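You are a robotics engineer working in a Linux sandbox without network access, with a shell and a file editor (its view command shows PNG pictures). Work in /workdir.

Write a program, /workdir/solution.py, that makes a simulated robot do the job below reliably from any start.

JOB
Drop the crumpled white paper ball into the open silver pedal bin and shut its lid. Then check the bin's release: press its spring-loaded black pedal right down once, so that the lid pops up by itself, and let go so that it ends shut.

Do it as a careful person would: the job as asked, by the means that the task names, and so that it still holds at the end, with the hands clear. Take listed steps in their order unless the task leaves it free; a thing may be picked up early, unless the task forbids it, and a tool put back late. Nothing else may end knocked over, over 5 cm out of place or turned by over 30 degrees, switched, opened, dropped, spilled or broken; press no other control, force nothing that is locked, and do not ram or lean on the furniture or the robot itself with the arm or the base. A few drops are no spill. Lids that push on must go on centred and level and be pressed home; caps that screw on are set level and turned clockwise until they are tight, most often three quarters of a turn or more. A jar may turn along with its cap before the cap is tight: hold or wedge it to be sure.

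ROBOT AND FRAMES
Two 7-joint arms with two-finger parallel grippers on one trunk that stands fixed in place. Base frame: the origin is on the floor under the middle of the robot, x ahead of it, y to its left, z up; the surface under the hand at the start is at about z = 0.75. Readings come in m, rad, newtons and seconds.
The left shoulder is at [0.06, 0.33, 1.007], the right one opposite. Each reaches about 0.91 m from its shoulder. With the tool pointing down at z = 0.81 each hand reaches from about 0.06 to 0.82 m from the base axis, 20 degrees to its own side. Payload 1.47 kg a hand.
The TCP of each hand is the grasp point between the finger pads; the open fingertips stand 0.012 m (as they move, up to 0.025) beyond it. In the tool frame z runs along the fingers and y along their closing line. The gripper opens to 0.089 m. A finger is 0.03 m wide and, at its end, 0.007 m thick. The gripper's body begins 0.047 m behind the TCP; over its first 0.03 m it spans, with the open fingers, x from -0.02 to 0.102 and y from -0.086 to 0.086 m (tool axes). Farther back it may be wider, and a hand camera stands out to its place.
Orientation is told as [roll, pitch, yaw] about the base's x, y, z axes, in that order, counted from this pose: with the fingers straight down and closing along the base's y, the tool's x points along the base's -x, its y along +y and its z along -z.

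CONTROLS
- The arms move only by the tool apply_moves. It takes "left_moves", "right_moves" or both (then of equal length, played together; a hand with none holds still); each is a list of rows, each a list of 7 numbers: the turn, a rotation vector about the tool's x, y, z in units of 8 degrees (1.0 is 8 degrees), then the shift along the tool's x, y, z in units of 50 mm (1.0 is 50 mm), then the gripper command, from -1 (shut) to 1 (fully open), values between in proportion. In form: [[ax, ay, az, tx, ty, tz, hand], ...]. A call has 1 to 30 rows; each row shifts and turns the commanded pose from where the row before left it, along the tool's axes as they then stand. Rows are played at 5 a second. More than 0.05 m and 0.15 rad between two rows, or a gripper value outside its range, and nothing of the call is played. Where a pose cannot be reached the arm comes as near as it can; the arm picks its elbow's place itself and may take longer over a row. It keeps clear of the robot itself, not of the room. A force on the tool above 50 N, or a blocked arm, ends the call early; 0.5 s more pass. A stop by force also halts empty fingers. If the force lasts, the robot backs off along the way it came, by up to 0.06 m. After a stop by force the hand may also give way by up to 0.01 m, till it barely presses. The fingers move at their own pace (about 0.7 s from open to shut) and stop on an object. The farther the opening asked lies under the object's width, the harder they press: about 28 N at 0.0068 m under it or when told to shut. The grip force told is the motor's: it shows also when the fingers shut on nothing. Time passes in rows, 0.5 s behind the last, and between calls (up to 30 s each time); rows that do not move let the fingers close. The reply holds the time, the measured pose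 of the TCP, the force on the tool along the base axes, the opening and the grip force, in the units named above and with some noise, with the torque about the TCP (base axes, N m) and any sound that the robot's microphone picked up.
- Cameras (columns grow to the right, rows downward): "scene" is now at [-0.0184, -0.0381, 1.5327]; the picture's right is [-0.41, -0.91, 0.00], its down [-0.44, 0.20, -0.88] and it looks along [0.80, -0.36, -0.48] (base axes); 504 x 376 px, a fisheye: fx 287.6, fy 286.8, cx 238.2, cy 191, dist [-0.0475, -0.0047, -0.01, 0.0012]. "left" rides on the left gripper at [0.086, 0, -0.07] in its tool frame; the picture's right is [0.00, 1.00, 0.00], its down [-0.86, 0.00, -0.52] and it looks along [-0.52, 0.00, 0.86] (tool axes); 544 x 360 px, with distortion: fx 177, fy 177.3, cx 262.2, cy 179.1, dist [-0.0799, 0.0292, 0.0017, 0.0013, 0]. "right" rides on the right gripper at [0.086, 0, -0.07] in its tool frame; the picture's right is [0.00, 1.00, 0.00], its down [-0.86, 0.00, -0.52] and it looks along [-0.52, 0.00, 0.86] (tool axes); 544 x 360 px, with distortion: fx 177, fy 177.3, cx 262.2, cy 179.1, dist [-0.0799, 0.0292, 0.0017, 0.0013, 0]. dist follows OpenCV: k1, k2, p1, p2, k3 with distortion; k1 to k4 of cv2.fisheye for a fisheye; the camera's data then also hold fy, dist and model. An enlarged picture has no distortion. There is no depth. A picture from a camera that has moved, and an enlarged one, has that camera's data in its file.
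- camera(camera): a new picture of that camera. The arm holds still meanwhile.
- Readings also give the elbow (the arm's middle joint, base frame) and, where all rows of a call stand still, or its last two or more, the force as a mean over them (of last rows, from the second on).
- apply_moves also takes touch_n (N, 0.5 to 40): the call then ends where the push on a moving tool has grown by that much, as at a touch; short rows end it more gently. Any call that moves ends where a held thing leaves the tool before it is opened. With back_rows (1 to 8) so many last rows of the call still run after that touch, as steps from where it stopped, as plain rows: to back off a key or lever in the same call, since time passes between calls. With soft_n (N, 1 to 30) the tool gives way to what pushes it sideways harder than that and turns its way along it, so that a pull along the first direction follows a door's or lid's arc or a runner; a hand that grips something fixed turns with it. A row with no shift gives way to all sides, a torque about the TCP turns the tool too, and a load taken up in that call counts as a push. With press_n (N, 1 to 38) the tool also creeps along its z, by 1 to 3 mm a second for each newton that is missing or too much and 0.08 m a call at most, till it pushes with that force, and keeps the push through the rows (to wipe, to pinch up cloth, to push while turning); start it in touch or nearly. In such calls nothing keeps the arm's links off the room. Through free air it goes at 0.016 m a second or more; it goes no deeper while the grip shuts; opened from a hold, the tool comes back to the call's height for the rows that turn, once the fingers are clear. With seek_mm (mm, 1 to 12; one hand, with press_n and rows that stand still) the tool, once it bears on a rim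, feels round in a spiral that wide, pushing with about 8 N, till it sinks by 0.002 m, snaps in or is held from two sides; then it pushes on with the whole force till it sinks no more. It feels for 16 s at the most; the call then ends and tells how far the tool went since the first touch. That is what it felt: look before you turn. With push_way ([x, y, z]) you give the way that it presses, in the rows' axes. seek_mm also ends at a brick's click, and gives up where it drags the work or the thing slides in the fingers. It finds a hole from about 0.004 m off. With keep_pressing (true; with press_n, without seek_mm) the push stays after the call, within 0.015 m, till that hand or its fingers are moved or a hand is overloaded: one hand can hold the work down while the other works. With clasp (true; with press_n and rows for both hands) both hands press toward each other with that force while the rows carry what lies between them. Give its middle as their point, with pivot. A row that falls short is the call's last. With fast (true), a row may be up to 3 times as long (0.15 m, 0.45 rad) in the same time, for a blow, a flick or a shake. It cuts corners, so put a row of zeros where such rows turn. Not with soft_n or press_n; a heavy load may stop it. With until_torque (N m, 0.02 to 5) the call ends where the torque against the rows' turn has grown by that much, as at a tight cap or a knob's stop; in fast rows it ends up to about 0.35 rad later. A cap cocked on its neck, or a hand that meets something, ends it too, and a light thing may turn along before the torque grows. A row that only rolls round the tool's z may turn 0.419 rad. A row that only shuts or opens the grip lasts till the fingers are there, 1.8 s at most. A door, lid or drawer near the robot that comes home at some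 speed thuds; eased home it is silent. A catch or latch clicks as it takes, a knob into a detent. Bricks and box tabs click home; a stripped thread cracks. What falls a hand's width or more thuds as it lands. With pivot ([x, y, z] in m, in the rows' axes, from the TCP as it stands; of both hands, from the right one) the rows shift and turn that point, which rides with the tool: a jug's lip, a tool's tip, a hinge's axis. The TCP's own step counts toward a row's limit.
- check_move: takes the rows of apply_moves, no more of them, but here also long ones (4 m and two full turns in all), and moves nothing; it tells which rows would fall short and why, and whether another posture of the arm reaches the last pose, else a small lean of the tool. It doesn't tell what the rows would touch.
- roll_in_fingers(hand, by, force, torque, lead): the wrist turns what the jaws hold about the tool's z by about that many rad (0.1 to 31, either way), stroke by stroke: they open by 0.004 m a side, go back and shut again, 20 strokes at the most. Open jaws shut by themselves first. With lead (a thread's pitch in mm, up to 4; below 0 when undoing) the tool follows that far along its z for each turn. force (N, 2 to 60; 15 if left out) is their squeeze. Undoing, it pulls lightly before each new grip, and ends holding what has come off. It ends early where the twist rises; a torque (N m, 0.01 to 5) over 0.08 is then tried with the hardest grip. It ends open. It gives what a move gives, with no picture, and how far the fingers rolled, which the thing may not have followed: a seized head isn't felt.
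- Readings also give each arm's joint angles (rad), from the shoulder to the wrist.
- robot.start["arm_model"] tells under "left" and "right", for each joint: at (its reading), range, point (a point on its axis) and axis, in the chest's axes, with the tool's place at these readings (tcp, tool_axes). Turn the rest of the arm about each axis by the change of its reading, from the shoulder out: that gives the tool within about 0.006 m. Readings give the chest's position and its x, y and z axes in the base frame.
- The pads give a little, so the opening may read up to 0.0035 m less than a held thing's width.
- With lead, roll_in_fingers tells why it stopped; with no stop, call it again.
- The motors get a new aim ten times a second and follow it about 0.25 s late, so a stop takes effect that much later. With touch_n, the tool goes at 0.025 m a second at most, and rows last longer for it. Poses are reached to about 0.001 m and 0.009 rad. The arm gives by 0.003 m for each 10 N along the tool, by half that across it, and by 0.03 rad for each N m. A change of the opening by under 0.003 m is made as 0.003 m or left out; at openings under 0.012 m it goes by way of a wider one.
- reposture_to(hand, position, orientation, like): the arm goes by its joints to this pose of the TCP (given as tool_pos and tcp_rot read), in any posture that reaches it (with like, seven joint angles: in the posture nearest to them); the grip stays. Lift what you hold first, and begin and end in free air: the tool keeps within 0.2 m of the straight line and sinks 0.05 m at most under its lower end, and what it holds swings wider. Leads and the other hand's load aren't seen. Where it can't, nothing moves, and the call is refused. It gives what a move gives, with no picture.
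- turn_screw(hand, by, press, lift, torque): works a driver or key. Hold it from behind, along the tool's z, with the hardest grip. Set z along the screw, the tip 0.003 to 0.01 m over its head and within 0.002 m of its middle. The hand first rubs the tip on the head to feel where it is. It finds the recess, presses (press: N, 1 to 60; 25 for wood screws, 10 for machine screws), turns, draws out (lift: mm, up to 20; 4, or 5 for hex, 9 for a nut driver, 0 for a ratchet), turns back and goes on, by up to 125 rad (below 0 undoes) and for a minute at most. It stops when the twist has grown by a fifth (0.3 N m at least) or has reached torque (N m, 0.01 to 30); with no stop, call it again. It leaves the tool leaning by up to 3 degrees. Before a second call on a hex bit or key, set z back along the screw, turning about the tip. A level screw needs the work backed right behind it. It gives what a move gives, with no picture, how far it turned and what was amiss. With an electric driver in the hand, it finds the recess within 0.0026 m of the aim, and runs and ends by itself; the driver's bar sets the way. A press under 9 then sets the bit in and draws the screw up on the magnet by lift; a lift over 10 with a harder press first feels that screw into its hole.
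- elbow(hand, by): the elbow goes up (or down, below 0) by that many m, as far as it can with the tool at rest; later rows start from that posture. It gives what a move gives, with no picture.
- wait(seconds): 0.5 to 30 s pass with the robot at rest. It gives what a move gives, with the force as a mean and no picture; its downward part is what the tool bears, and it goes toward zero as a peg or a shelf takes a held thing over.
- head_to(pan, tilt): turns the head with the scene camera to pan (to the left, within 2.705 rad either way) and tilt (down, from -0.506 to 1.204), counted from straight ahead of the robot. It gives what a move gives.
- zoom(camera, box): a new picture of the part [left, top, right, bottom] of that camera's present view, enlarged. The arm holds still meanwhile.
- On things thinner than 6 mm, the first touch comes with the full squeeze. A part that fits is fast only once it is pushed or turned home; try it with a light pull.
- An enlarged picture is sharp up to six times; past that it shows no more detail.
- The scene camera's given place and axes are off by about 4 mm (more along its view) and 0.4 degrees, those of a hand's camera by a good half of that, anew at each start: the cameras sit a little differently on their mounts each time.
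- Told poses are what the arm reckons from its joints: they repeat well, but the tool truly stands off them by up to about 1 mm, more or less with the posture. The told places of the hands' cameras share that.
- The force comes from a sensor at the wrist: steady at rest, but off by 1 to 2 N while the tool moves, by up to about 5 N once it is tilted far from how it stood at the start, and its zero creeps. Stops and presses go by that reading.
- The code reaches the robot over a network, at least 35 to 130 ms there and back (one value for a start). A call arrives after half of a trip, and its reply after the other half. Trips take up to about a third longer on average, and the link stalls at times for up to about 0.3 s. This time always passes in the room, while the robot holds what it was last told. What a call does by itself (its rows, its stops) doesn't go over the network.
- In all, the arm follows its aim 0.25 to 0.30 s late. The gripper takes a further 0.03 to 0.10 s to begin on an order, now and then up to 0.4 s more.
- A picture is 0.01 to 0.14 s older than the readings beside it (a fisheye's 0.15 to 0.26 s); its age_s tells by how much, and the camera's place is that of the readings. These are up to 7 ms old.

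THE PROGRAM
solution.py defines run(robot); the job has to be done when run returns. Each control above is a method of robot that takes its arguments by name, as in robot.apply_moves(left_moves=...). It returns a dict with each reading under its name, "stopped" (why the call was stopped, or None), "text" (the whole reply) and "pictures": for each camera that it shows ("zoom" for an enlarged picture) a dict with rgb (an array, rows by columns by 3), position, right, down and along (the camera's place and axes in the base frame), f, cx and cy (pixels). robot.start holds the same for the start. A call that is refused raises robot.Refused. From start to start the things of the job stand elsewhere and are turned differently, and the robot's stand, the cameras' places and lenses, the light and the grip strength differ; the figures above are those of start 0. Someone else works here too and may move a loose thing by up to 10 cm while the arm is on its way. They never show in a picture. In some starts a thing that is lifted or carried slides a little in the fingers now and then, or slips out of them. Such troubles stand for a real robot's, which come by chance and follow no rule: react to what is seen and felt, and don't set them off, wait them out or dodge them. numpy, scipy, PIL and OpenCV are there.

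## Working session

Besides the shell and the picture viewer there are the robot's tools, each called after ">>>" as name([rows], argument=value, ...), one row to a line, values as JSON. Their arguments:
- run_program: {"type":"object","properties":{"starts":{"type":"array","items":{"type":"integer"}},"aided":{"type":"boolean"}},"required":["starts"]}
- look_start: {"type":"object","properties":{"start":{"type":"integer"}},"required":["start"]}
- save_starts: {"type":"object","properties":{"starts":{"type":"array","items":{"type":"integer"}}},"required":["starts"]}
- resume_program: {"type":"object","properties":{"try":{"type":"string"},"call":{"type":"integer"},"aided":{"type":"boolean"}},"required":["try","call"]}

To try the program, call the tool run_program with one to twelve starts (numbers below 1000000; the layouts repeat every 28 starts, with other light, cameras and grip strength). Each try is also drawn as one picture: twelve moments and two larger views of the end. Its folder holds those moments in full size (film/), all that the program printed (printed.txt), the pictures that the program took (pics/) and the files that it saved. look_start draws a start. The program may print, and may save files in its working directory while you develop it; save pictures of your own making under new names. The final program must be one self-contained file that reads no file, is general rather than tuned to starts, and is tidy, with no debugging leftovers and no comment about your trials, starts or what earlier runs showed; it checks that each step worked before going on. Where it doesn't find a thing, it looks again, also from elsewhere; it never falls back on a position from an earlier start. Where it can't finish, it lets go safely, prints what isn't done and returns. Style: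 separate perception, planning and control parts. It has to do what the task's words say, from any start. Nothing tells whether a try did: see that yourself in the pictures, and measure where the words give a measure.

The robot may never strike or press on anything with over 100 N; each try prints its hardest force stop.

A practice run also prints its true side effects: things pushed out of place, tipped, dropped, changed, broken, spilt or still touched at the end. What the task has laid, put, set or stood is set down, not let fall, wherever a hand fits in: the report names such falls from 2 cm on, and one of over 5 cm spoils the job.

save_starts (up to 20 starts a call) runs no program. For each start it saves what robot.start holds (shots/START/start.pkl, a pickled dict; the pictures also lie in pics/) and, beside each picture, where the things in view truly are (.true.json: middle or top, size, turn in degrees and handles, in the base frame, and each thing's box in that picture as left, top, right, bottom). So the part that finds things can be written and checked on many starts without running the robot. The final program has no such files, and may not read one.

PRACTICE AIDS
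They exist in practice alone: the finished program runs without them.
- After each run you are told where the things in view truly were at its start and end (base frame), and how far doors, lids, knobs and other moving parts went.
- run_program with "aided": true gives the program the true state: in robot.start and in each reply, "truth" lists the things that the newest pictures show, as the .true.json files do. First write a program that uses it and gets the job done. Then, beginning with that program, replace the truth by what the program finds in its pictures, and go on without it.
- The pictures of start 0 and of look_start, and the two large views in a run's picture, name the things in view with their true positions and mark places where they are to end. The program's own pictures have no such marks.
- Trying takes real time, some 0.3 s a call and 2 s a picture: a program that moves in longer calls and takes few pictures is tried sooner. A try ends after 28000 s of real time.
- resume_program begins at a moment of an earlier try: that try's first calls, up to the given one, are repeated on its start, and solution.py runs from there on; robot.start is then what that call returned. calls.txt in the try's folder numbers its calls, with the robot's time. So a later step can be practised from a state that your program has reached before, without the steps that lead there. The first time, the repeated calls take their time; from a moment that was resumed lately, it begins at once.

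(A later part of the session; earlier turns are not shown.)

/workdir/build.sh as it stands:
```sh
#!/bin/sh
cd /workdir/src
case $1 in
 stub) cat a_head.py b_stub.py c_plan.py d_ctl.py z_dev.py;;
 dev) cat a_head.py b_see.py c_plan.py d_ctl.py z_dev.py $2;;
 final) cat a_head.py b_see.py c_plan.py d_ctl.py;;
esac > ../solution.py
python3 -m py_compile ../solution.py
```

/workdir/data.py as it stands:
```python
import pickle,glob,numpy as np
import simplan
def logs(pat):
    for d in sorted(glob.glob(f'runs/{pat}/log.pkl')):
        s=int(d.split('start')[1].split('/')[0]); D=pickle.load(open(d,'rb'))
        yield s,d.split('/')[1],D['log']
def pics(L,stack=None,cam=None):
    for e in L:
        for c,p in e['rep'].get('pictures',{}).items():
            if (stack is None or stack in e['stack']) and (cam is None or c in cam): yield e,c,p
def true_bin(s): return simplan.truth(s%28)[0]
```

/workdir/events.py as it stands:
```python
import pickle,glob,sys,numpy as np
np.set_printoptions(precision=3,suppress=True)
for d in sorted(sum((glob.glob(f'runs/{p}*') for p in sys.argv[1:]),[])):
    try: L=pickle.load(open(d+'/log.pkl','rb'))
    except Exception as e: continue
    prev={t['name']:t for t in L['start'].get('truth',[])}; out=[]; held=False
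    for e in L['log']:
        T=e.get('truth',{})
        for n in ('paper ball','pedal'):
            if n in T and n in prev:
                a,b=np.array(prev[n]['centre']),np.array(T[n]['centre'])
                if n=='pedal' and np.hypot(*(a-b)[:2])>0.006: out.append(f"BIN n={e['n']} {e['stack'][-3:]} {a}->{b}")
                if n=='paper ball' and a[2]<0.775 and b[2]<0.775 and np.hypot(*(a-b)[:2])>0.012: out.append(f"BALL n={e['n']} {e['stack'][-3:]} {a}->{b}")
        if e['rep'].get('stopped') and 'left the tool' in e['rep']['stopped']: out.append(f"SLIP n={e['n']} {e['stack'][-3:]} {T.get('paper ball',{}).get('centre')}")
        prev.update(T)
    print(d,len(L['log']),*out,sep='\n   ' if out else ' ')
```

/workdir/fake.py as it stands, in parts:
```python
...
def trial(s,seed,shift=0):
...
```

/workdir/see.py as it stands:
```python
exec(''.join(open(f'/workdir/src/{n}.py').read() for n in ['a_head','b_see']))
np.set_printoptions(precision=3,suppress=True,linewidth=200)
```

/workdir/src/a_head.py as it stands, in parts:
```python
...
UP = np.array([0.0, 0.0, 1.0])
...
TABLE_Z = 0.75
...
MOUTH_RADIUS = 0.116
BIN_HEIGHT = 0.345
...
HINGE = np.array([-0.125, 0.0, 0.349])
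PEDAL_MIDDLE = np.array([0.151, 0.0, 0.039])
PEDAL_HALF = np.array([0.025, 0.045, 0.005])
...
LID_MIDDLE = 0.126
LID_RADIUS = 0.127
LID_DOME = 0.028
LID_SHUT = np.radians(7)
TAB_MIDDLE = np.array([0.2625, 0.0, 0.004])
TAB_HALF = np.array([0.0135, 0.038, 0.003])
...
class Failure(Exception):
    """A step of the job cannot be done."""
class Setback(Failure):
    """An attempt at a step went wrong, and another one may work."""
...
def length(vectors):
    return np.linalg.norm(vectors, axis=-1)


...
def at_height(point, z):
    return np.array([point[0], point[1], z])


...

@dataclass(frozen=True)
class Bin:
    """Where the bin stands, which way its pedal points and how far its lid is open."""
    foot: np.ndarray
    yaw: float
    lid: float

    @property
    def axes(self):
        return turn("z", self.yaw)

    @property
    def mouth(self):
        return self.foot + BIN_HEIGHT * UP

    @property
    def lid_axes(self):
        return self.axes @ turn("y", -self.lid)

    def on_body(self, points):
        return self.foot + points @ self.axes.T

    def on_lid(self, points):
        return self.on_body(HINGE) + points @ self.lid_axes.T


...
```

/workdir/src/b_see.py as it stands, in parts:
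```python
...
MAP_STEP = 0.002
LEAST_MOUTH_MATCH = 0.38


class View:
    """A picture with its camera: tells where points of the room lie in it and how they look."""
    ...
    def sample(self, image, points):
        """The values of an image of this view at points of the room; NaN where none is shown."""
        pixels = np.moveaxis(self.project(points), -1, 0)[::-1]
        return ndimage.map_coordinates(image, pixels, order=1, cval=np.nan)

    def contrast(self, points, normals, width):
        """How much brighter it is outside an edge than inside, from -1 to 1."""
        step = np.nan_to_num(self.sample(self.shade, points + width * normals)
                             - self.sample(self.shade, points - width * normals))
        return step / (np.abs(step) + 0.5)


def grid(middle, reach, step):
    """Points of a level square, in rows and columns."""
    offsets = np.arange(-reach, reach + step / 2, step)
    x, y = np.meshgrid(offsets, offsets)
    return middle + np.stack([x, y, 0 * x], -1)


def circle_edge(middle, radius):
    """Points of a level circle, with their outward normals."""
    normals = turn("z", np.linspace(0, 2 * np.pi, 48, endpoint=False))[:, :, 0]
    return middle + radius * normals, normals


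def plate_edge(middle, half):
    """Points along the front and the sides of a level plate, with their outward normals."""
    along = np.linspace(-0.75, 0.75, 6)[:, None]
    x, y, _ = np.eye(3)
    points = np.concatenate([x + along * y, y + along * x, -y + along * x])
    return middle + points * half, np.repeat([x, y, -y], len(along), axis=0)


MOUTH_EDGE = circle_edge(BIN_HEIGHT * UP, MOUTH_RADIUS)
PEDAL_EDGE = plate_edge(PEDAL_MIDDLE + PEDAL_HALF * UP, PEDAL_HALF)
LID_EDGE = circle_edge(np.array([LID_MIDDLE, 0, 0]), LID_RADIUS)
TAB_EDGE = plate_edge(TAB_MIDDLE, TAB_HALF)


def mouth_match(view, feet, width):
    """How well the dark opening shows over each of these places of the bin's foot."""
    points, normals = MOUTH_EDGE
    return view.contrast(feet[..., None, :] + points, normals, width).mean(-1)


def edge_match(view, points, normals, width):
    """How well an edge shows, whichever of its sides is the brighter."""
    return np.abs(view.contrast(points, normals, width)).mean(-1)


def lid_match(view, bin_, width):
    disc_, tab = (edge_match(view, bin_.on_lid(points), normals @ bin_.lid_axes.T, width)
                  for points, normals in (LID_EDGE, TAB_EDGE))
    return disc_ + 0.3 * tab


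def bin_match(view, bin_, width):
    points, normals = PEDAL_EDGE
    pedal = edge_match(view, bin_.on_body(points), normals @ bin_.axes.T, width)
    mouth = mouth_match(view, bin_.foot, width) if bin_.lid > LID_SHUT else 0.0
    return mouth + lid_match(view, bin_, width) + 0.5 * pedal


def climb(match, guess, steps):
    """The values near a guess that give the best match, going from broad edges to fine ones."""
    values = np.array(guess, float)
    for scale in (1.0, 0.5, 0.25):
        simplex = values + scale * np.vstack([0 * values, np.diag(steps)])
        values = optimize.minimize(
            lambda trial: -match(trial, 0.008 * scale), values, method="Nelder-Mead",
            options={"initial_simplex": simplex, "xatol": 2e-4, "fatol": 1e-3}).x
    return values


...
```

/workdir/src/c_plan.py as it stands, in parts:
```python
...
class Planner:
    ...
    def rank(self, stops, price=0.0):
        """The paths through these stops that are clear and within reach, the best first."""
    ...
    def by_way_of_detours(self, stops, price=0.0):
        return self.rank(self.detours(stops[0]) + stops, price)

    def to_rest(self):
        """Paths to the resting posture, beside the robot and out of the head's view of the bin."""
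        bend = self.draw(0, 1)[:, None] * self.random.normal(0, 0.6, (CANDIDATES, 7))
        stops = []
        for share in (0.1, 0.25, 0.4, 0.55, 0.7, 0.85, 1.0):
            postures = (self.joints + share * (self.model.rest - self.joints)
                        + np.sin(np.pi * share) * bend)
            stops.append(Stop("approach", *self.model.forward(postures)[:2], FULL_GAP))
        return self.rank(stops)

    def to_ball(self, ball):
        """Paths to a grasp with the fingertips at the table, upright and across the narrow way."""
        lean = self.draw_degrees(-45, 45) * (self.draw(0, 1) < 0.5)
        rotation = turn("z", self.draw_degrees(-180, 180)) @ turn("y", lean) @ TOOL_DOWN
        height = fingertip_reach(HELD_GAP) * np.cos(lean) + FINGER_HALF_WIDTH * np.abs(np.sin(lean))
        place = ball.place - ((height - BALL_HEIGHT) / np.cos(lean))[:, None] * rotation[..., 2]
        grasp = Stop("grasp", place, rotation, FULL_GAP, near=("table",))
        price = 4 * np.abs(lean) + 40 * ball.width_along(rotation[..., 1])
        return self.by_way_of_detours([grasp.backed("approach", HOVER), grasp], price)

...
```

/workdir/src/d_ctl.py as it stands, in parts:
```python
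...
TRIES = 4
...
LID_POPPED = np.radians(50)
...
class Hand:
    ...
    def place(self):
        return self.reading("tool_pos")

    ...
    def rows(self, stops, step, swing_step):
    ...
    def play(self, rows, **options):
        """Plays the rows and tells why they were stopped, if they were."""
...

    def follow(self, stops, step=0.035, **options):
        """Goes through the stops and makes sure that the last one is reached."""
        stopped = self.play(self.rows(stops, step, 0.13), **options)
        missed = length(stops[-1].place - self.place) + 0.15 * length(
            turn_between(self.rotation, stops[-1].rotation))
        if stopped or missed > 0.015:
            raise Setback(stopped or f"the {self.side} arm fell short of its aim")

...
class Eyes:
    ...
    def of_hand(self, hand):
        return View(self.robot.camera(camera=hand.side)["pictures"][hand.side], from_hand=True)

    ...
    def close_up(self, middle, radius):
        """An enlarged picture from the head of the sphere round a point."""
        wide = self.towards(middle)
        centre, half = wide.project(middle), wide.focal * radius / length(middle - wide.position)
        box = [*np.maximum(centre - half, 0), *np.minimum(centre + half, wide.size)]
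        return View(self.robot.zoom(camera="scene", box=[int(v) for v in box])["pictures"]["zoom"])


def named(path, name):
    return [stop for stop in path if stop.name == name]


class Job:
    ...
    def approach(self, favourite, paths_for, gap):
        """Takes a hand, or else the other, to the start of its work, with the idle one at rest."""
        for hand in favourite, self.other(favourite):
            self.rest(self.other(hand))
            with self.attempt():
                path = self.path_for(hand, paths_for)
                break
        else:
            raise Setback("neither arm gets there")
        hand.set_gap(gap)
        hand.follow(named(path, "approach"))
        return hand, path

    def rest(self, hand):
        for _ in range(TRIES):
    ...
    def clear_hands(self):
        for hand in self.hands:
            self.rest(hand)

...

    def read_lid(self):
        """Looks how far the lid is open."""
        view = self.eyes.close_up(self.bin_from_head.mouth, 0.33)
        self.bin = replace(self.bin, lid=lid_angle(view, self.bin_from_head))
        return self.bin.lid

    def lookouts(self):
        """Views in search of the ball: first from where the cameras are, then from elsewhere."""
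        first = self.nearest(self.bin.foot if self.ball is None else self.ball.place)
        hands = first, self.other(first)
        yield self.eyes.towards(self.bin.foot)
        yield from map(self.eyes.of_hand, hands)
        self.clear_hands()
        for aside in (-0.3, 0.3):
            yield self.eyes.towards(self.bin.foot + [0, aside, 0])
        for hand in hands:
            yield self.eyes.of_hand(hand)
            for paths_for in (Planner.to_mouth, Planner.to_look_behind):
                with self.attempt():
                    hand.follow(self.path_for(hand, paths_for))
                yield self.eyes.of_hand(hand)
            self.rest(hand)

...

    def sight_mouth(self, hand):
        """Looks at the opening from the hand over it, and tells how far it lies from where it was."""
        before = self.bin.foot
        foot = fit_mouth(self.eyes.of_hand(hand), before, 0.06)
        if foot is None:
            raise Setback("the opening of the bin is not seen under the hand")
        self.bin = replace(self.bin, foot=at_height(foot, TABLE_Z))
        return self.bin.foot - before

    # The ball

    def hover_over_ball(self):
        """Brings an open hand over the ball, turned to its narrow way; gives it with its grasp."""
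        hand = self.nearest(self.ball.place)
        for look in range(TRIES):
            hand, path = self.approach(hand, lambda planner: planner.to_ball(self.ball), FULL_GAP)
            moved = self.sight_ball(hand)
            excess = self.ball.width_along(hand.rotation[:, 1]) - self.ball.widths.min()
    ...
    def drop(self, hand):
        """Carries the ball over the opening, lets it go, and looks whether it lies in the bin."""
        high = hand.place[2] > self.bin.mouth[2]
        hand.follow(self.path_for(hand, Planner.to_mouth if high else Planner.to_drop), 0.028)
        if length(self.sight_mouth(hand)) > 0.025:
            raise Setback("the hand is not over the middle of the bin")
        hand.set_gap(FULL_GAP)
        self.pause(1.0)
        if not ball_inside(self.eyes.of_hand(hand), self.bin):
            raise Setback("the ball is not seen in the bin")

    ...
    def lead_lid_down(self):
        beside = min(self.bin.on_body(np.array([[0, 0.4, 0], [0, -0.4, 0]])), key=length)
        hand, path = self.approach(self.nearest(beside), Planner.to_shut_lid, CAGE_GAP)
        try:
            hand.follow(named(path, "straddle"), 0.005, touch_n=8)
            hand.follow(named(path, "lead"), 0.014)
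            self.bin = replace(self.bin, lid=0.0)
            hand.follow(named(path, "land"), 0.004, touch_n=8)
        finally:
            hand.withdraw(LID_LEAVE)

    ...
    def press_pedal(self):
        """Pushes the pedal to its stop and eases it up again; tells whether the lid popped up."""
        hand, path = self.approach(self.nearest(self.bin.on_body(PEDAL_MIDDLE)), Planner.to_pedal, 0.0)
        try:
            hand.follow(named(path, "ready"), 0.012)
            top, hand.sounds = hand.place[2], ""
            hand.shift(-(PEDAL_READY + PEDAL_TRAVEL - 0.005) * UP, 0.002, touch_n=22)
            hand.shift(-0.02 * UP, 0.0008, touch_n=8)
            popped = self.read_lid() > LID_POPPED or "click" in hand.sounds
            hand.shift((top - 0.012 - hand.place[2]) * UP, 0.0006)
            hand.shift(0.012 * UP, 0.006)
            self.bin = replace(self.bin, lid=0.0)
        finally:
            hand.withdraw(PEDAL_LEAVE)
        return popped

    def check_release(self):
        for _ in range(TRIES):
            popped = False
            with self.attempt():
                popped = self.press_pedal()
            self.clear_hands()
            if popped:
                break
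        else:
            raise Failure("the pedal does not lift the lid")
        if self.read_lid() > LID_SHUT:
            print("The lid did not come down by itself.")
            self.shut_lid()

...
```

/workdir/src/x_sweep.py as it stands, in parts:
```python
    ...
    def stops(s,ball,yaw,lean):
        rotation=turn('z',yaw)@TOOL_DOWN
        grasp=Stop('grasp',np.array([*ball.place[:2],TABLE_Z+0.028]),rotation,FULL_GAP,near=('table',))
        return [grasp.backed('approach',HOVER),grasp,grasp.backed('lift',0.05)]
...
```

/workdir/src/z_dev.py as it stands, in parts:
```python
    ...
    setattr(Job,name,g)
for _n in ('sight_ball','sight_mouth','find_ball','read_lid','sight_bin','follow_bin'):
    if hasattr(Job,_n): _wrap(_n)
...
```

```bash
cd /workdir && cp -r src src_v1 && python3 - <<'EOF'
p='src/a_head.py'; s=open(p).read()
s=s.replace("LID_DOME = 0.028\n","LID_SKIRT = 0.009\nLID_DOME = 0.028\n")
s=s.replace('''    @property
    def mouth(self):''','''    @property
    def shut(self):
        return self.lid < LID_SHUT

    @property
    def mouth(self):''')
open(p,'w').write(s)

p='src/b_see.py'; s=open(p).read()
old=s[s.index('MOUTH_EDGE = circle_edge'):s.index('@dataclass\nclass Ball')]
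new='''MOUTH_EDGE = circle_edge(BIN_HEIGHT * UP, MOUTH_RADIUS)
TOP_EDGE = circle_edge((HINGE[2] + LID_SKIRT) * UP, LID_RADIUS)
PEDAL_EDGE = plate_edge(PEDAL_MIDDLE + PEDAL_HALF * UP, PEDAL_HALF)
LID_EDGE = circle_edge(np.array([LID_MIDDLE, 0, 0]), LID_RADIUS)
TAB_EDGE = plate_edge(TAB_MIDDLE, TAB_HALF)


def mouth_match(view, feet, width):
    """How well the dark opening shows over each of these places of the bin's foot."""
    points, normals = MOUTH_EDGE
    return view.contrast(feet[..., None, :] + points, normals, width).mean(-1)


def top_match(view, feet, width):
    """How well the bright top of the shut lid shows over each of these places of the foot."""
    points, normals = TOP_EDGE
    return -view.contrast(feet[..., None, :] + points, normals, width).mean(-1)


def edge_match(view, points, normals, width):
    """How well an edge shows, whichever of its sides is the brighter."""
    return np.abs(view.contrast(points, normals, width)).mean()


def lid_match(view, bin_, width):
    rim, tab = (edge_match(view, bin_.on_lid(points), normals @ bin_.lid_axes.T, width)
                for points, normals in (LID_EDGE, TAB_EDGE))
    return rim + 0.3 * tab


def bin_match(view, bin_, width):
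    points, normals = PEDAL_EDGE
    pedal = edge_match(view, bin_.on_body(points), normals @ bin_.axes.T, width)
    if bin_.shut:
        return top_match(view, bin_.foot, width) + pedal
    return mouth_match(view, bin_.foot, width) + lid_match(view, bin_, width) + 0.5 * pedal


def climb(match, guess, steps):
    """The values near a guess that give the best match, going from broad edges to fine ones."""
    values = np.array(guess, float)
    for scale in (1.0, 0.5, 0.25):
        simplex = values + scale * np.vstack([0 * values, np.diag(steps)])
        values = optimize.minimize(
            lambda trial: -match(trial, 0.008 * scale), values, method="Nelder-Mead",
            options={"initial_simplex": simplex, "xatol": 2e-4, "fatol": 1e-3}).x
    return values


def fit_mouth(view, near, reach):
    """The place of the bin's foot by its opening, or None if a view shows none round a place."""
    step = max(reach / 60, 0.003)
    feet = grid(at_height(near, TABLE_Z), reach, step).reshape(-1, 3)
    foot = feet[mouth_match(view, feet, max(step, 0.005)).argmax()]
    foot = climb(lambda place, width: mouth_match(view, place, width), foot, [0.006] * 3)
    found = mouth_match(view, foot, 0.004) > CLEAR_MATCH and abs(foot[2] - TABLE_Z) < 0.04
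    return foot if found else None


def best_turned(view, foot, yaws, lids):
    return max((Bin(foot, yaw, lid) for yaw in yaws for lid in lids),
               key=lambda bin_: bin_match(view, bin_, 0.008))


def fit_bin(view, near):
    """The open bin as it appears in a view round a place, or None."""
    foot = fit_mouth(view, near, 0.05)
    if foot is None:
        return None
    rough = best_turned(view, foot, np.radians(np.arange(0, 360, 4)), OPEN_LIDS)
    values = climb(lambda trial, width: bin_match(view, Bin(trial[:3], *trial[3:]), width),
                   [*foot, rough.yaw, rough.lid], [0.005] * 3 + [0.05] * 2)
    return Bin(values[:3], *values[3:])


def refit_bin(view, before):
    """The bin, open or shut, near where the same camera saw it before; None if it is hidden."""
    feet = grid(before.foot, FARTHEST_MOVE, 0.003).reshape(-1, 3)
    mouth, top = mouth_match(view, feet, 0.005), top_match(view, feet, 0.005)
    matches, lids = (mouth, OPEN_LIDS) if mouth.max() > top.max() else (top, [0.0])
    if matches.max() < FAINT_MATCH:
        return None
    rough = best_turned(view, feet[matches.argmax()],
                        before.yaw + np.radians(np.arange(-32, 33, 4)), lids)

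    def posed(values):
        return Bin(at_height(values, before.foot[2]), values[2], rough.lid * values[3])

    return posed(climb(lambda trial, width: bin_match(view, posed(trial), width),
                       [*rough.foot[:2], rough.yaw, 1.0], [0.005] * 2 + [0.05] * 2))


'''
s=s.replace(old,new)
s=s.replace("LEAST_MOUTH_MATCH = 0.38\n","CLEAR_MATCH = 0.38\nFAINT_MATCH = 0.27\nFARTHEST_MOVE = 0.13\nOPEN_LIDS = np.radians(np.arange(30, 111, 4))\n")
open(p,'w').write(s)
EOF
cat > p7.py <<'EOF'
import data,time,sys
exec(open('see.py').read())
rng=np.random.default_rng(0); E={}
for s,name,L in data.logs(sys.argv[1]):
    Z=list(data.pics(L,None,['zoom']))
    B=fit_bin(View(Z[0][2]),data.true_bin(s).foot)
    for k,(e,c,z) in enumerate(Z):
        V=View(z); a=rng.uniform(0,6.28); G=Bin(B.foot+0.1*np.array([np.cos(a),np.sin(a),0]),B.yaw+rng.uniform(-.3,.3),0.0)
        feet=grid(G.foot,FARTHEST_MOVE,0.003).reshape(-1,3); mo,to=mouth_match(V,feet,.005),top_match(V,feet,.005); far=length(feet-B.foot)>0.02
        t=time.time(); F=refit_bin(V,G); t=time.time()-t
        key='/'.join(x for x in e['stack'] if x not in('g','close_up','look_at_bin'))
        if F is None: print('NONE',name,key,e['n'],mo.max(),to.max()); continue
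        if length(F.foot-B.foot)>0.008: print('OFF',name,key,e['n'],F.foot-B.foot,mo.max(),to.max())
        E.setdefault(key,[]).append([*(1000*(F.foot-B.foot)[:2]),np.degrees(F.yaw-B.yaw),np.degrees(F.lid),mo.max(),to.max(),max(mo[far].max(),to[far].max()),t])
print('dx dy dyaw lid mouth top far t')
for k,v in E.items(): v=np.array(v); print(k,len(v)); print('  ',v.min(0)); print('  ',v.max(0))
EOF
python3 p7.py '01[25]*'
```

```text
dx dy dyaw lid mouth top far t
bin_the_ball/find_bin 18
   [-0.468 -0.507 -0.364 93.722  0.651  0.17   0.201  0.378]
   [ 0.027  0.018  0.012 95.692  0.686  0.273  0.253  0.478]
shut_lid/read_lid 18
   [-0.191 -0.12   0.163  0.     0.107  0.362  0.182  0.189]
   [2.029 1.481 1.179 0.    0.223 0.525 0.262 0.226]
check_release/press_pedal/read_lid 18
   [-0.014 -0.855 -2.388 65.732  0.645  0.186  0.239  0.377]
   [ 1.256  1.255  6.035 67.146  0.693  0.271  0.284  0.452]
check_release/read_lid 18
   [-0.293 -0.081  0.182  0.     0.103  0.374  0.176  0.182]
   [2.056 1.472 1.2   0.    0.202 0.525 0.262 0.236]
```

```bash
cd /workdir && python3 - <<'EOF'
p='src/d_ctl.py'; s=open(p).read()
def rep(a,b):
    global s
    assert s.count(a)==1,(a,s.count(a)); s=s.replace(a,b)
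rep('''    def follow(self, stops, step=0.035, **options):
        """Goes through the stops and makes sure that the last one is reached."""
        stopped = self.play(self.rows(stops, step, 0.13), **options)
''','''    def go(self, stops, step, **options):
        """Goes through the stops; tells why it stopped short, if it did."""
        return self.play(self.rows(stops, step, 0.13), **options)

    def follow(self, stops, step=0.035, **options):
        """Goes through the stops and makes sure that the last one is reached."""
        stopped = self.go(stops, step, **options)
''')
rep('''        hand.follow(named(path, "approach"))
        return hand, path
''','''        hand.follow(named(path, "approach"))
        self.check_bin()
        return hand, path
''')
rep(s[s.index('    def read_lid(self):'):s.index('    def lookouts(self):')],'''    def look_at_bin(self):
        """The bin as the head sees it now, or None if it is hidden."""
        return refit_bin(self.eyes.close_up(self.bin_from_head.mouth, 0.33), self.bin_from_head)

    def update_bin(self, seen):
        """Takes over the change that the head sees, so that its steady error drops out."""
        self.bin = replace(seen, foot=self.bin.foot + seen.foot - self.bin_from_head.foot)
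        self.bin_from_head = seen

    def check_bin(self):
        """Makes sure, looking past the arms, that the bin still stands where it stood."""
        seen = self.look_at_bin()
        if seen is not None and length(seen.foot - self.bin_from_head.foot) > 0.012:
            self.update_bin(seen)
            raise Setback("the bin has been moved")

    def survey_bin(self):
        """Takes the hands away, and looks where the bin stands and how far its lid is open."""
        self.clear_hands()
        for _ in range(TRIES):
            seen = self.look_at_bin()
            if seen is not None:
                return self.update_bin(seen)
        raise Failure("the bin is no longer to be seen")

''')
rep(s[s.index('    def sight_mouth(self, hand):'):s.index('    # The ball')],'''    def sight_mouth(self, hand):
        """Makes sure that the opening lies under the hand, whose near view tells its place best."""
        foot = fit_mouth(self.eyes.of_hand(hand), self.bin.foot, FARTHEST_MOVE)
        if foot is None:
            raise Setback("the opening of the bin is not seen under the hand")
        shift = at_height(foot - self.bin.foot, 0)
        if length(shift) > 0.03:
            self.update_bin(replace(self.bin, foot=self.bin_from_head.foot + shift))
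            raise Setback("the hand is not over the middle of the bin")
        self.bin = replace(self.bin, foot=self.bin.foot + shift)

''')
rep('''        high = hand.place[2] > self.bin.mouth[2]
''','''        self.check_bin()
        high = hand.place[2] > self.bin.mouth[2]
''')
rep('''        if length(self.sight_mouth(hand)) > 0.025:
            raise Setback("the hand is not over the middle of the bin")
''','''        self.check_bin()
        self.sight_mouth(hand)
''')
rep('''hand.follow(named(path, "land"), 0.004, touch_n=8)''','''hand.go(named(path, "land"), 0.004, touch_n=6)''')
rep('''            self.clear_hands()
            if self.read_lid() < LID_SHUT:
''','''            self.survey_bin()
            if self.bin.shut:
''')
rep('''            popped = self.read_lid() > LID_POPPED or "click" in hand.sounds
''','''            seen = self.look_at_bin()
            popped = "click" in hand.sounds or seen is not None and seen.lid > LID_POPPED
''')
rep('UP, 0.0006)','UP, 0.0004)')
rep('''                popped = self.press_pedal()
            self.clear_hands()
''','''                popped = self.press_pedal()
            self.survey_bin()
''')
rep("if self.read_lid() > LID_SHUT:","if not self.bin.shut:")
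open(p,'w').write(s)

p='src/c_plan.py'; s=open(p).read()
rep('''        return self.rank(stops)

    def to_ball''','''        return self.rank(stops) or self.by_way_of_detours(stops[-1:])

    def to_ball''')
open(p,'w').write(s)
p='src/z_dev.py'; s=open(p).read()
s=s.replace("'read_lid','sight_bin','follow_bin'","'look_at_bin'")
open(p,'w').write(s)
EOF
python3 - <<'EOF'
import re
s=open('/workdir/src/c_plan.py').read()
print(s[s.index('def to_rest'):s.index('def to_ball')])
EOF
./build.sh dev
```

```text
def to_rest(self):
        """Paths to the resting posture, beside the robot and out of the head's view of the bin."""
        bend = self.draw(0, 1)[:, None] * self.random.normal(0, 0.6, (CANDIDATES, 7))
        stops = []
        for share in (0.1, 0.25, 0.4, 0.55, 0.7, 0.85, 1.0):
            postures = (self.joints + share * (self.model.rest - self.joints)
                        + np.sin(np.pi * share) * bend)
            stops.append(Stop("approach", *self.model.forward(postures)[:2], FULL_GAP))
        return self.rank(stops) or self.by_way_of_detours(stops[-1:])

    
```

>>> run_program(starts=[70,71,72,73,74,75,76,77,78,82,83,61], aided=true)

```text
start 70: the program ran to its end; ended at 151 s after 77 calls; force stops 0; side effects: none; picture: runs/016_start70/film.png
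truly, at the start (base frame, m): paper ball middle [0.389, -0.258, 0.763], turned 33.0 degrees; pedal bin lid middle [0.763, -0.245, 1.224], turned to 94.0 degrees (shut 0.0, open 94.0); pedal middle [0.535, -0.054, 0.789], turned to -0.0 degrees (shut 0.0, open 6.0)
truly, at the end (base frame, m): paper ball middle [0.71, -0.21, 0.787], turned 46.0 degrees; pedal bin lid middle [0.649, -0.149, 1.113], turned to -0.0 degrees (shut 0.0, open 94.0); pedal middle [0.535, -0.053, 0.789], turned to -0.0 degrees (shut 0.0, open 6.0)
truly, parts that move: pedal bin lid turns from 0 (shut) to 94 (open) degrees: 94 at the start, -0 to 94 on the way, -0 at the end; pedal turns from 0 (shut) to 6 (open) degrees: -0 at the start, -0 to 6.4 on the way, -0 at the end
Done: dropping the ball into the bin.
Done: shutting the lid.
Done: checking the pedal.

start 71: the program ran to its end; ended at 140 s after 74 calls; force stops 0; side effects: none; picture: runs/016_start71/film.png
truly, at the start (base frame, m): paper ball middle [0.66, -0.122, 0.763], turned -78.0 degrees; pedal bin lid middle [0.713, 0.005, 1.224], turned to 94.0 degrees (shut 0.0, open 94.0); pedal middle [0.485, 0.196, 0.789], turned to -0.0 degrees (shut 0.0, open 6.0)
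truly, at the end (base frame, m): pedal bin lid middle [0.599, 0.101, 1.113], turned to -0.0 degrees (shut 0.0, open 94.0); pedal middle [0.485, 0.196, 0.789], turned to -0.0 degrees (shut 0.0, open 6.0)
truly, parts that move: pedal bin lid turns from 0 (shut) to 94 (open) degrees: 94 at the start, -0 to 94 on the way, -0 at the end; pedal turns from 0 (shut) to 6 (open) degrees: -0 at the start, -0 to 6.4 on the way, -0 at the end
Done: dropping the ball into the bin.
Done: shutting the lid.
Done: checking the pedal.

start 72: the program ran to its end; ended at 150 s after 78 calls; force stops 0; side effects: none; picture: runs/016_start72/film.png
truly, at the start (base frame, m): paper ball middle [0.282, -0.224, 0.763], turned 35.0 degrees; pedal bin lid middle [0.663, -0.095, 1.224], turned to 94.0 degrees (shut 0.0, open 94.0); pedal middle [0.435, 0.096, 0.789], turned to -0.0 degrees (shut 0.0, open 6.0)
truly, at the end (base frame, m): paper ball middle [0.546, 0.008, 0.787], turned -88.0 degrees; pedal bin lid middle [0.549, 0.001, 1.113], turned to -0.0 degrees (shut 0.0, open 94.0); pedal middle [0.435, 0.096, 0.789], turned to -0.0 degrees (shut 0.0, open 6.0)
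truly, parts that move: pedal bin lid turns from 0 (shut) to 94 (open) degrees: 94 at the start, -0 to 94 on the way, -0 at the end; pedal turns from 0 (shut) to 6 (open) degrees: -0 at the start, -0 to 6.4 on the way, -0 at the end
Done: dropping the ball into the bin.
Done: shutting the lid.
Done: checking the pedal.

start 73: the program ran to its end; ended at 138 s after 73 calls; force stops 0; side effects: none; picture: runs/016_start73/film.png
truly, at the start (base frame, m): paper ball middle [0.536, -0.055, 0.763], turned 142.0 degrees; pedal bin lid middle [0.713, 0.105, 1.224], turned to 94.0 degrees (shut 0.0, open 94.0); pedal middle [0.485, 0.296, 0.789], turned to -0.0 degrees (shut 0.0, open 6.0)
truly, at the end (base frame, m): paper ball middle [0.603, 0.122, 0.787], turned 36.0 degrees; pedal bin lid middle [0.599, 0.201, 1.113], turned to -0.0 degrees (shut 0.0, open 94.0); pedal middle [0.485, 0.296, 0.789], turned to -0.0 degrees (shut 0.0, open 6.0)
truly, parts that move: pedal bin lid turns from 0 (shut) to 94 (open) degrees: 94 at the start, -0 to 94 on the way, -0 at the end; pedal turns from 0 (shut) to 6 (open) degrees: -0 at the start, -0 to 6.4 on the way, -0 at the end
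Done: dropping the ball into the bin.
Done: shutting the lid.
Done: checking the pedal.

start 74: the program ran to its end; ended at 139 s after 73 calls; force stops 0; side effects: none; picture: runs/016_start74/film.png
truly, at the start (base frame, m): paper ball middle [0.493, -0.479, 0.763], turned -117.0 degrees; pedal bin lid middle [0.613, -0.195, 1.224], turned to 94.0 degrees (shut 0.0, open 94.0); pedal middle [0.385, -0.004, 0.789], turned to -0.0 degrees (shut 0.0, open 6.0)
truly, at the end (base frame, m): paper ball middle [0.469, -0.069, 0.787], turned 161.0 degrees; pedal bin lid middle [0.499, -0.099, 1.113], turned to -0.0 degrees (shut 0.0, open 94.0); pedal middle [0.385, -0.003, 0.789], turned to -0.0 degrees (shut 0.0, open 6.0)
truly, parts that move: pedal bin lid turns from 0 (shut) to 94 (open) degrees: 94 at the start, -0 to 94 on the way, -0 at the end; pedal turns from 0 (shut) to 6 (open) degrees: -0 at the start, -0 to 6.4 on the way, -0 at the end
Done: dropping the ball into the bin.
Done: shutting the lid.
Done: checking the pedal.

start 75: the program ran to its end; ended at 154 s after 77 calls; force stops 0; side effects: none; picture: runs/016_start75/film.png
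truly, at the start (base frame, m): paper ball middle [0.294, -0.049, 0.763], turned -115.0 degrees; pedal bin lid middle [0.663, -0.045, 1.224], turned to 94.0 degrees (shut 0.0, open 94.0); pedal middle [0.435, 0.146, 0.789], turned to -0.0 degrees (shut 0.0, open 6.0)
truly, at the end (base frame, m): paper ball middle [0.571, 0.064, 0.787], turned -89.0 degrees; pedal bin lid middle [0.549, 0.051, 1.113], turned to -0.0 degrees (shut 0.0, open 94.0); pedal middle [0.435, 0.146, 0.789], turned to -0.0 degrees (shut 0.0, open 6.0)
truly, parts that move: pedal bin lid turns from 0 (shut) to 94 (open) degrees: 94 at the start, -0 to 94 on the way, -0 at the end; pedal turns from 0 (shut) to 6 (open) degrees: -0 at the start, -0 to 6.3 on the way, -0 at the end
Done: dropping the ball into the bin.
Done: shutting the lid.
Done: checking the pedal.

start 76: the program ran to its end; ended at 149 s after 79 calls; force stops 0; side effects: none; picture: runs/016_start76/film.png
truly, at the start (base frame, m): paper ball middle [0.611, -0.223, 0.763], turned -99.0 degrees; pedal bin lid middle [0.763, -0.045, 1.224], turned to 94.0 degrees (shut 0.0, open 94.0); pedal middle [0.535, 0.146, 0.789], turned to -0.0 degrees (shut 0.0, open 6.0)
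truly, at the end (base frame, m): paper ball middle [0.579, 0.068, 0.787], turned -7.0 degrees; pedal bin lid middle [0.649, 0.051, 1.113], turned to -0.0 degrees (shut 0.0, open 94.0); pedal middle [0.535, 0.146, 0.789], turned to -0.0 degrees (shut 0.0, open 6.0)
truly, parts that move: pedal bin lid turns from 0 (shut) to 94 (open) degrees: 94 at the start, -0 to 94 on the way, -0 at the end; pedal turns from 0 (shut) to 6 (open) degrees: -0 at the start, -0 to 6.4 on the way, -0 at the end
Done: dropping the ball into the bin.
Done: shutting the lid.
Done: checking the pedal.

start 77: the program ran to its end; ended at 150 s after 78 calls; force stops 0; side effects: none; picture: runs/016_start77/film.png
truly, at the start (base frame, m): paper ball middle [0.62, -0.172, 0.763], turned -104.0 degrees; pedal bin lid middle [0.663, 0.055, 1.224], turned to 94.0 degrees (shut 0.0, open 94.0); pedal middle [0.435, 0.246, 0.789], turned to -0.0 degrees (shut 0.0, open 6.0)
truly, at the end (base frame, m): paper ball middle [0.469, 0.138, 0.786], turned 178.0 degrees; pedal bin lid middle [0.549, 0.151, 1.113], turned to -0.0 degrees (shut 0.0, open 94.0); pedal middle [0.435, 0.246, 0.789], turned to -0.0 degrees (shut 0.0, open 6.0)
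truly, parts that move: pedal bin lid turns from 0 (shut) to 94 (open) degrees: 94 at the start, -0 to 94 on the way, -0 at the end; pedal turns from 0 (shut) to 6 (open) degrees: -0 at the start, -0 to 6.3 on the way, -0 at the end
Done: dropping the ball into the bin.
Done: shutting the lid.
Done: checking the pedal.

start 78: the program ran to its end; ended at 142 s after 73 calls; force stops 0; side effects: none; picture: runs/016_start78/film.png
truly, at the start (base frame, m): paper ball middle [0.598, -0.156, 0.763], turned 127.0 degrees; pedal bin lid middle [0.663, 0.055, 1.224], turned to 94.0 degrees (shut 0.0, open 94.0); pedal middle [0.435, 0.246, 0.789], turned to -0.0 degrees (shut 0.0, open 6.0)
truly, at the end (base frame, m): paper ball middle [0.596, 0.129, 0.786], turned 50.0 degrees; pedal bin lid middle [0.549, 0.151, 1.113], turned to -0.0 degrees (shut 0.0, open 94.0); pedal middle [0.435, 0.246, 0.789], turned to -0.0 degrees (shut 0.0, open 6.0)
truly, parts that move: pedal bin lid turns from 0 (shut) to 94 (open) degrees: 94 at the start, -0 to 94 on the way, -0 at the end; pedal turns from 0 (shut) to 6 (open) degrees: -0 at the start, -0 to 6.4 on the way, -0 at the end
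Done: dropping the ball into the bin.
Done: shutting the lid.
Done: checking the pedal.

start 82: the program ran to its end; ended at 137 s after 72 calls; force stops 0; side effects: none; picture: runs/016_start82/film.png
truly, at the start (base frame, m): paper ball middle [0.552, -0.082, 0.763], turned -37.0 degrees; pedal bin lid middle [0.763, 0.055, 1.224], turned to 94.0 degrees (shut 0.0, open 94.0); pedal middle [0.535, 0.246, 0.789], turned to -0.0 degrees (shut 0.0, open 6.0)
truly, at the end (base frame, m): paper ball middle [0.659, 0.18, 0.787], turned -93.0 degrees; pedal bin lid middle [0.649, 0.151, 1.113], turned to -0.0 degrees (shut 0.0, open 94.0); pedal middle [0.535, 0.246, 0.789], turned to -0.0 degrees (shut 0.0, open 6.0)
truly, parts that move: pedal bin lid turns from 0 (shut) to 94 (open) degrees: 94 at the start, -0 to 94 on the way, -0 at the end; pedal turns from 0 (shut) to 6 (open) degrees: -0 at the start, -0 to 6.4 on the way, -0 at the end
Done: dropping the ball into the bin.
Done: shutting the lid.
Done: checking the pedal.

start 83: the program ran to its end; ended at 146 s after 73 calls; force stops 0; side effects: none; picture: runs/016_start83/film.png
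truly, at the start (base frame, m): paper ball middle [0.431, -0.36, 0.763], turned -65.0 degrees; pedal bin lid middle [0.663, -0.145, 1.224], turned to 94.0 degrees (shut 0.0, open 94.0); pedal middle [0.435, 0.046, 0.789], turned to -0.0 degrees (shut 0.0, open 6.0)
truly, at the end (base frame, m): paper ball middle [0.604, -0.096, 0.795], turned 167.0 degrees; pedal bin lid middle [0.549, -0.049, 1.113], turned to -0.0 degrees (shut 0.0, open 94.0); pedal middle [0.435, 0.046, 0.789], turned to -0.0 degrees (shut 0.0, open 6.0)
truly, parts that move: pedal bin lid turns from 0 (shut) to 94 (open) degrees: 94 at the start, -0 to 94 on the way, -0 at the end; pedal turns from 0 (shut) to 6 (open) degrees: -0 at the start, -0 to 6.4 on the way, -0 at the end
Done: dropping the ball into the bin.
Done: shutting the lid.
Done: checking the pedal.

start 61: the program ran to its end; ended at 146 s after 77 calls; force stops 0; side effects: none; picture: runs/016_start61/film.png
truly, at the start (base frame, m): paper ball middle [0.672, -0.172, 0.763], turned 64.0 degrees; pedal bin lid middle [0.713, 0.005, 1.224], turned to 94.0 degrees (shut 0.0, open 94.0); pedal middle [0.485, 0.196, 0.789], turned to -0.0 degrees (shut 0.0, open 6.0)
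truly, at the end (base frame, m): paper ball middle [0.622, 0.163, 0.787], turned 85.0 degrees; pedal bin lid middle [0.599, 0.101, 1.113], turned to -0.0 degrees (shut 0.0, open 94.0); pedal middle [0.485, 0.196, 0.789], turned to -0.0 degrees (shut 0.0, open 6.0)
truly, parts that move: pedal bin lid turns from 0 (shut) to 94 (open) degrees: 94 at the start, -0 to 94 on the way, -0 at the end; pedal turns from 0 (shut) to 6 (open) degrees: -0 at the start, -0 to 6.3 on the way, -0 at the end
Done: dropping the ball into the bin.
Done: shutting the lid.
Done: checking the pedal.
```

```bash
cd /workdir && python3 events.py 016; python3 p7.py '016*'; grep -c thud runs/016*/trace.txt | tr '\n' ' '
```

```text
runs/016_start61 77
runs/016_start70 77
runs/016_start71 74
runs/016_start72 78
runs/016_start73 73
runs/016_start74 73
runs/016_start75 77
runs/016_start76 79
runs/016_start77 78
runs/016_start78 73
runs/016_start82 72
runs/016_start83 73
NONE 016_start74 check_release/press_pedal/approach/check_bin 57 0.14137703 0.25258288
dx dy dyaw lid mouth top far t
bin_the_ball/find_bin 12
   [-0.03  -0.026 -0.01  93.943  0.647  0.175  0.197  0.396]
   [ 0.054  0.01   0.018 95.403  0.684  0.268  0.254  0.552]
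bin_the_ball/pick/hover_over_ball/approach/check_bin 18
   [-1.068 -1.001 -0.502 94.078  0.642  0.174  0.194  0.401]
   [ 1.116  0.674  0.68  96.175  0.679  0.271  0.247  0.596]
bin_the_ball/drop/check_bin 24
   [-0.886 -1.032 -0.781 39.959  0.45   0.16   0.186  0.369]
   [ 1.036  1.176  1.329 96.168  0.682  0.276  0.32   0.657]
shut_lid/lead_lid_down/approach/check_bin 12
   [-0.302 -0.292 -0.168 94.027  0.643  0.168  0.201  0.401]
   [ 0.365  0.249  0.129 95.64   0.683  0.261  0.256  0.606]
shut_lid/survey_bin 12
   [-0.309 -1.384 -0.324  0.     0.117  0.329  0.208  0.186]
   [2.388 2.918 1.267 0.    0.205 0.513 0.261 0.317]
check_release/press_pedal/approach/check_bin 11
   [-0.085 -1.526  0.392  0.     0.108  0.336  0.21   0.189]
   [ 3.266  1.704 15.862  0.     0.194  0.515  0.275  0.326]
check_release/press_pedal 12
   [-0.079 -3.015 -1.902 65.68   0.463  0.159  0.247  0.408]
   [ 2.05   1.874  7.895 68.469  0.685  0.26   0.265  0.562]
check_release/survey_bin 12
   [-0.305 -1.426 -0.371  0.     0.127  0.325  0.204  0.192]
   [2.563 1.941 1.204 0.    0.214 0.519 0.264 0.262]
runs/016_start61/trace.txt:2 runs/016_start70/trace.txt:2 runs/016_start71/trace.txt:3 runs/016_start72/trace.txt:2 runs/016_start73/trace.txt:1 runs/016_start74/trace.txt:1 runs/016_start75/trace.txt:1 runs/016_start76/trace.txt:1 runs/016_start77/trace.txt:2 runs/016_start78/trace.txt:2 runs/016_start82/trace.txt:2 runs/016_start83/trace.txt:1 
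```

```bash
cd /workdir && sed -E 's/q \[[^]]*\]//' runs/016_start71/trace.txt | grep -v '>>' | sed -n '30,38p;72,75p' | cut -c1-230
python3 - <<'EOF'
p='/workdir/src/b_see.py'; s=open(p).read()
def rep(a,b):
    global s
    assert s.count(a)==1,(a,s.count(a)); s=s.replace(a,b)
rep('''    def contrast(self, points, normals, width):
        """How much brighter it is outside an edge than inside, from -1 to 1."""
        step = np.nan_to_num(self.sample(self.shade, points + width * normals)
                             - self.sample(self.shade, points - width * normals))
''','''    def contrast(self, image, points, normals, width):
        """How much brighter an image of this view is outside an edge than inside, from -1 to 1."""
        step = np.nan_to_num(self.sample(image, points + width * normals)
                             - self.sample(image, points - width * normals))
''')
rep("    return view.contrast(feet","    return view.contrast(view.shade, feet")
rep("return -view.contrast(feet","return -view.contrast(view.whiteness, feet")
rep("np.abs(view.contrast(points","np.abs(view.contrast(view.shade, points")
open(p,'w').write(s)
EOF
python3 p7.py '01[256]*'
```

```text
30 42.2 drop/follow/go r 26 [0.5937, 0.1181, 1.1606] F [0.2, -0.4, -2.3] gap 0.0323   {'ball': [0.6, 0.121, 1.148], ' lid': 94.0, 'edal': -0.0}
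31 camera scene look_at_bin/close_up/towards  {'ball': [0.6, 0.121, 1.148], ' lid': 94.0, 'edal': -0.0}
32 zoom scene g/look_at_bin/close_up  {'ball': [0.6, 0.121, 1.148], ' lid': 94.0, 'edal': -0.0}
33 camera right g/sight_mouth/of_hand  {'ball': [0.6, 0.121, 1.148], ' lid': 94.0, 'edal': -0.0}
34 44.3 bin_the_ball/drop/set_gap r 1 [0.5935, 0.1177, 1.1608] F [0.3, -0.6, -2.2] gap 0.0888  {'heard': 'thud'} {'ball': [0.589, 0.081, 0.787], ' lid': 94.0, 'edal': -0.0}
35 wait  bin_the_ball/drop/pause  {'ball': [0.589, 0.081, 0.787], ' lid': 94.0, 'edal': -0.0}
36 camera right bin_the_ball/drop/of_hand  {'ball': [0.589, 0.081, 0.787], ' lid': 94.0, 'edal': -0.0}
37 check every row is in reach
38 50.3 lead_lid_down/approach/set_gap r 1 [0.5935, 0.1177, 1.1608] F [0.1, -0.7, -2.1] gap 0.0475   {'ball': [0.589, 0.081, 0.787], ' lid': 94.0, 'edal': -0.0}
72 139.4 clear_hands/rest/set_gap l 1 [0.2796, 0.4802, 1.2302] F [-0.2, 0.2, -0.1] gap 0.0888   {'ball': [0.589, 0.081, 0.787], ' lid': -0.0, 'edal': -0.0}
73 camera scene look_at_bin/close_up/towards  {'ball': [0.589, 0.081, 0.787], ' lid': -0.0, 'edal': -0.0}
74 zoom scene g/look_at_bin/close_up  {'ball': [0.589, 0.081, 0.787], ' lid': -0.0, 'edal': -0.0}
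cpu 30.643918491999997
dx dy dyaw lid mouth top far t
bin_the_ball/find_bin 30
   [-0.51  -0.849 -0.364 93.722  0.651  0.155  0.201  0.385]
   [ 0.027  0.026  0.012 95.692  0.686  0.291  0.253  0.568]
shut_lid/read_lid 18
   [ 0.013 -0.404  0.109  0.     0.107  0.412  0.194  0.19 ]
   [2.872 1.482 1.361 0.    0.223 0.578 0.276 0.276]
check_release/press_pedal/read_lid 18
   [-0.014 -0.855 -2.388 65.732  0.645  0.17   0.239  0.421]
   [ 1.256  1.255  6.035 67.146  0.693  0.301  0.284  0.567]
check_release/read_lid 18
   [-0.034 -0.338  0.187  0.     0.103  0.424  0.192  0.207]
   [2.306 1.483 1.209 0.    0.202 0.574 0.272 0.273]
bin_the_ball/pick/hover_over_ball/approach/check_bin 18
   [-1.07  -1.003 -0.503 94.037  0.645  0.182  0.202  0.4  ]
   [ 1.18   0.733  0.674 96.182  0.682  0.293  0.246  0.572]
bin_the_ball/drop/check_bin 24
   [-0.884 -1.031 -0.797 46.958  0.45   0.163  0.189  0.398]
   [  1.078   1.352   1.373 110.283   0.682   0.302   0.32    0.523]
shut_lid/lead_lid_down/approach/check_bin 12
   [-0.311 -0.284 -0.162 94.017  0.651  0.18   0.201  0.401]
   [ 0.334  0.266  0.136 95.647  0.685  0.294  0.256  0.503]
shut_lid/survey_bin 12
   [-0.008 -1.203 -0.188  0.     0.127  0.394  0.209  0.181]
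   [2.86  0.866 1.188 0.    0.213 0.561 0.273 0.251]
check_release/press_pedal/approach/check_bin 12
   [ 0.096 -1.308  0.465  0.     0.11   0.29   0.163  0.188]
   [3.602 0.923 8.753 0.    0.203 0.572 0.276 0.245]
check_release/press_pedal 12
   [-0.058 -0.607 -1.911 65.61   0.463  0.201  0.215  0.385]
   [ 2.328  1.871 -0.529 68.062  0.69   0.267  0.271  0.506]
check_release/survey_bin 12
   [-0.176 -0.863 -0.096  0.     0.13   0.382  0.217  0.191]
   [3.429 0.832 1.248 0.    0.218 0.581 0.268 0.274]
```

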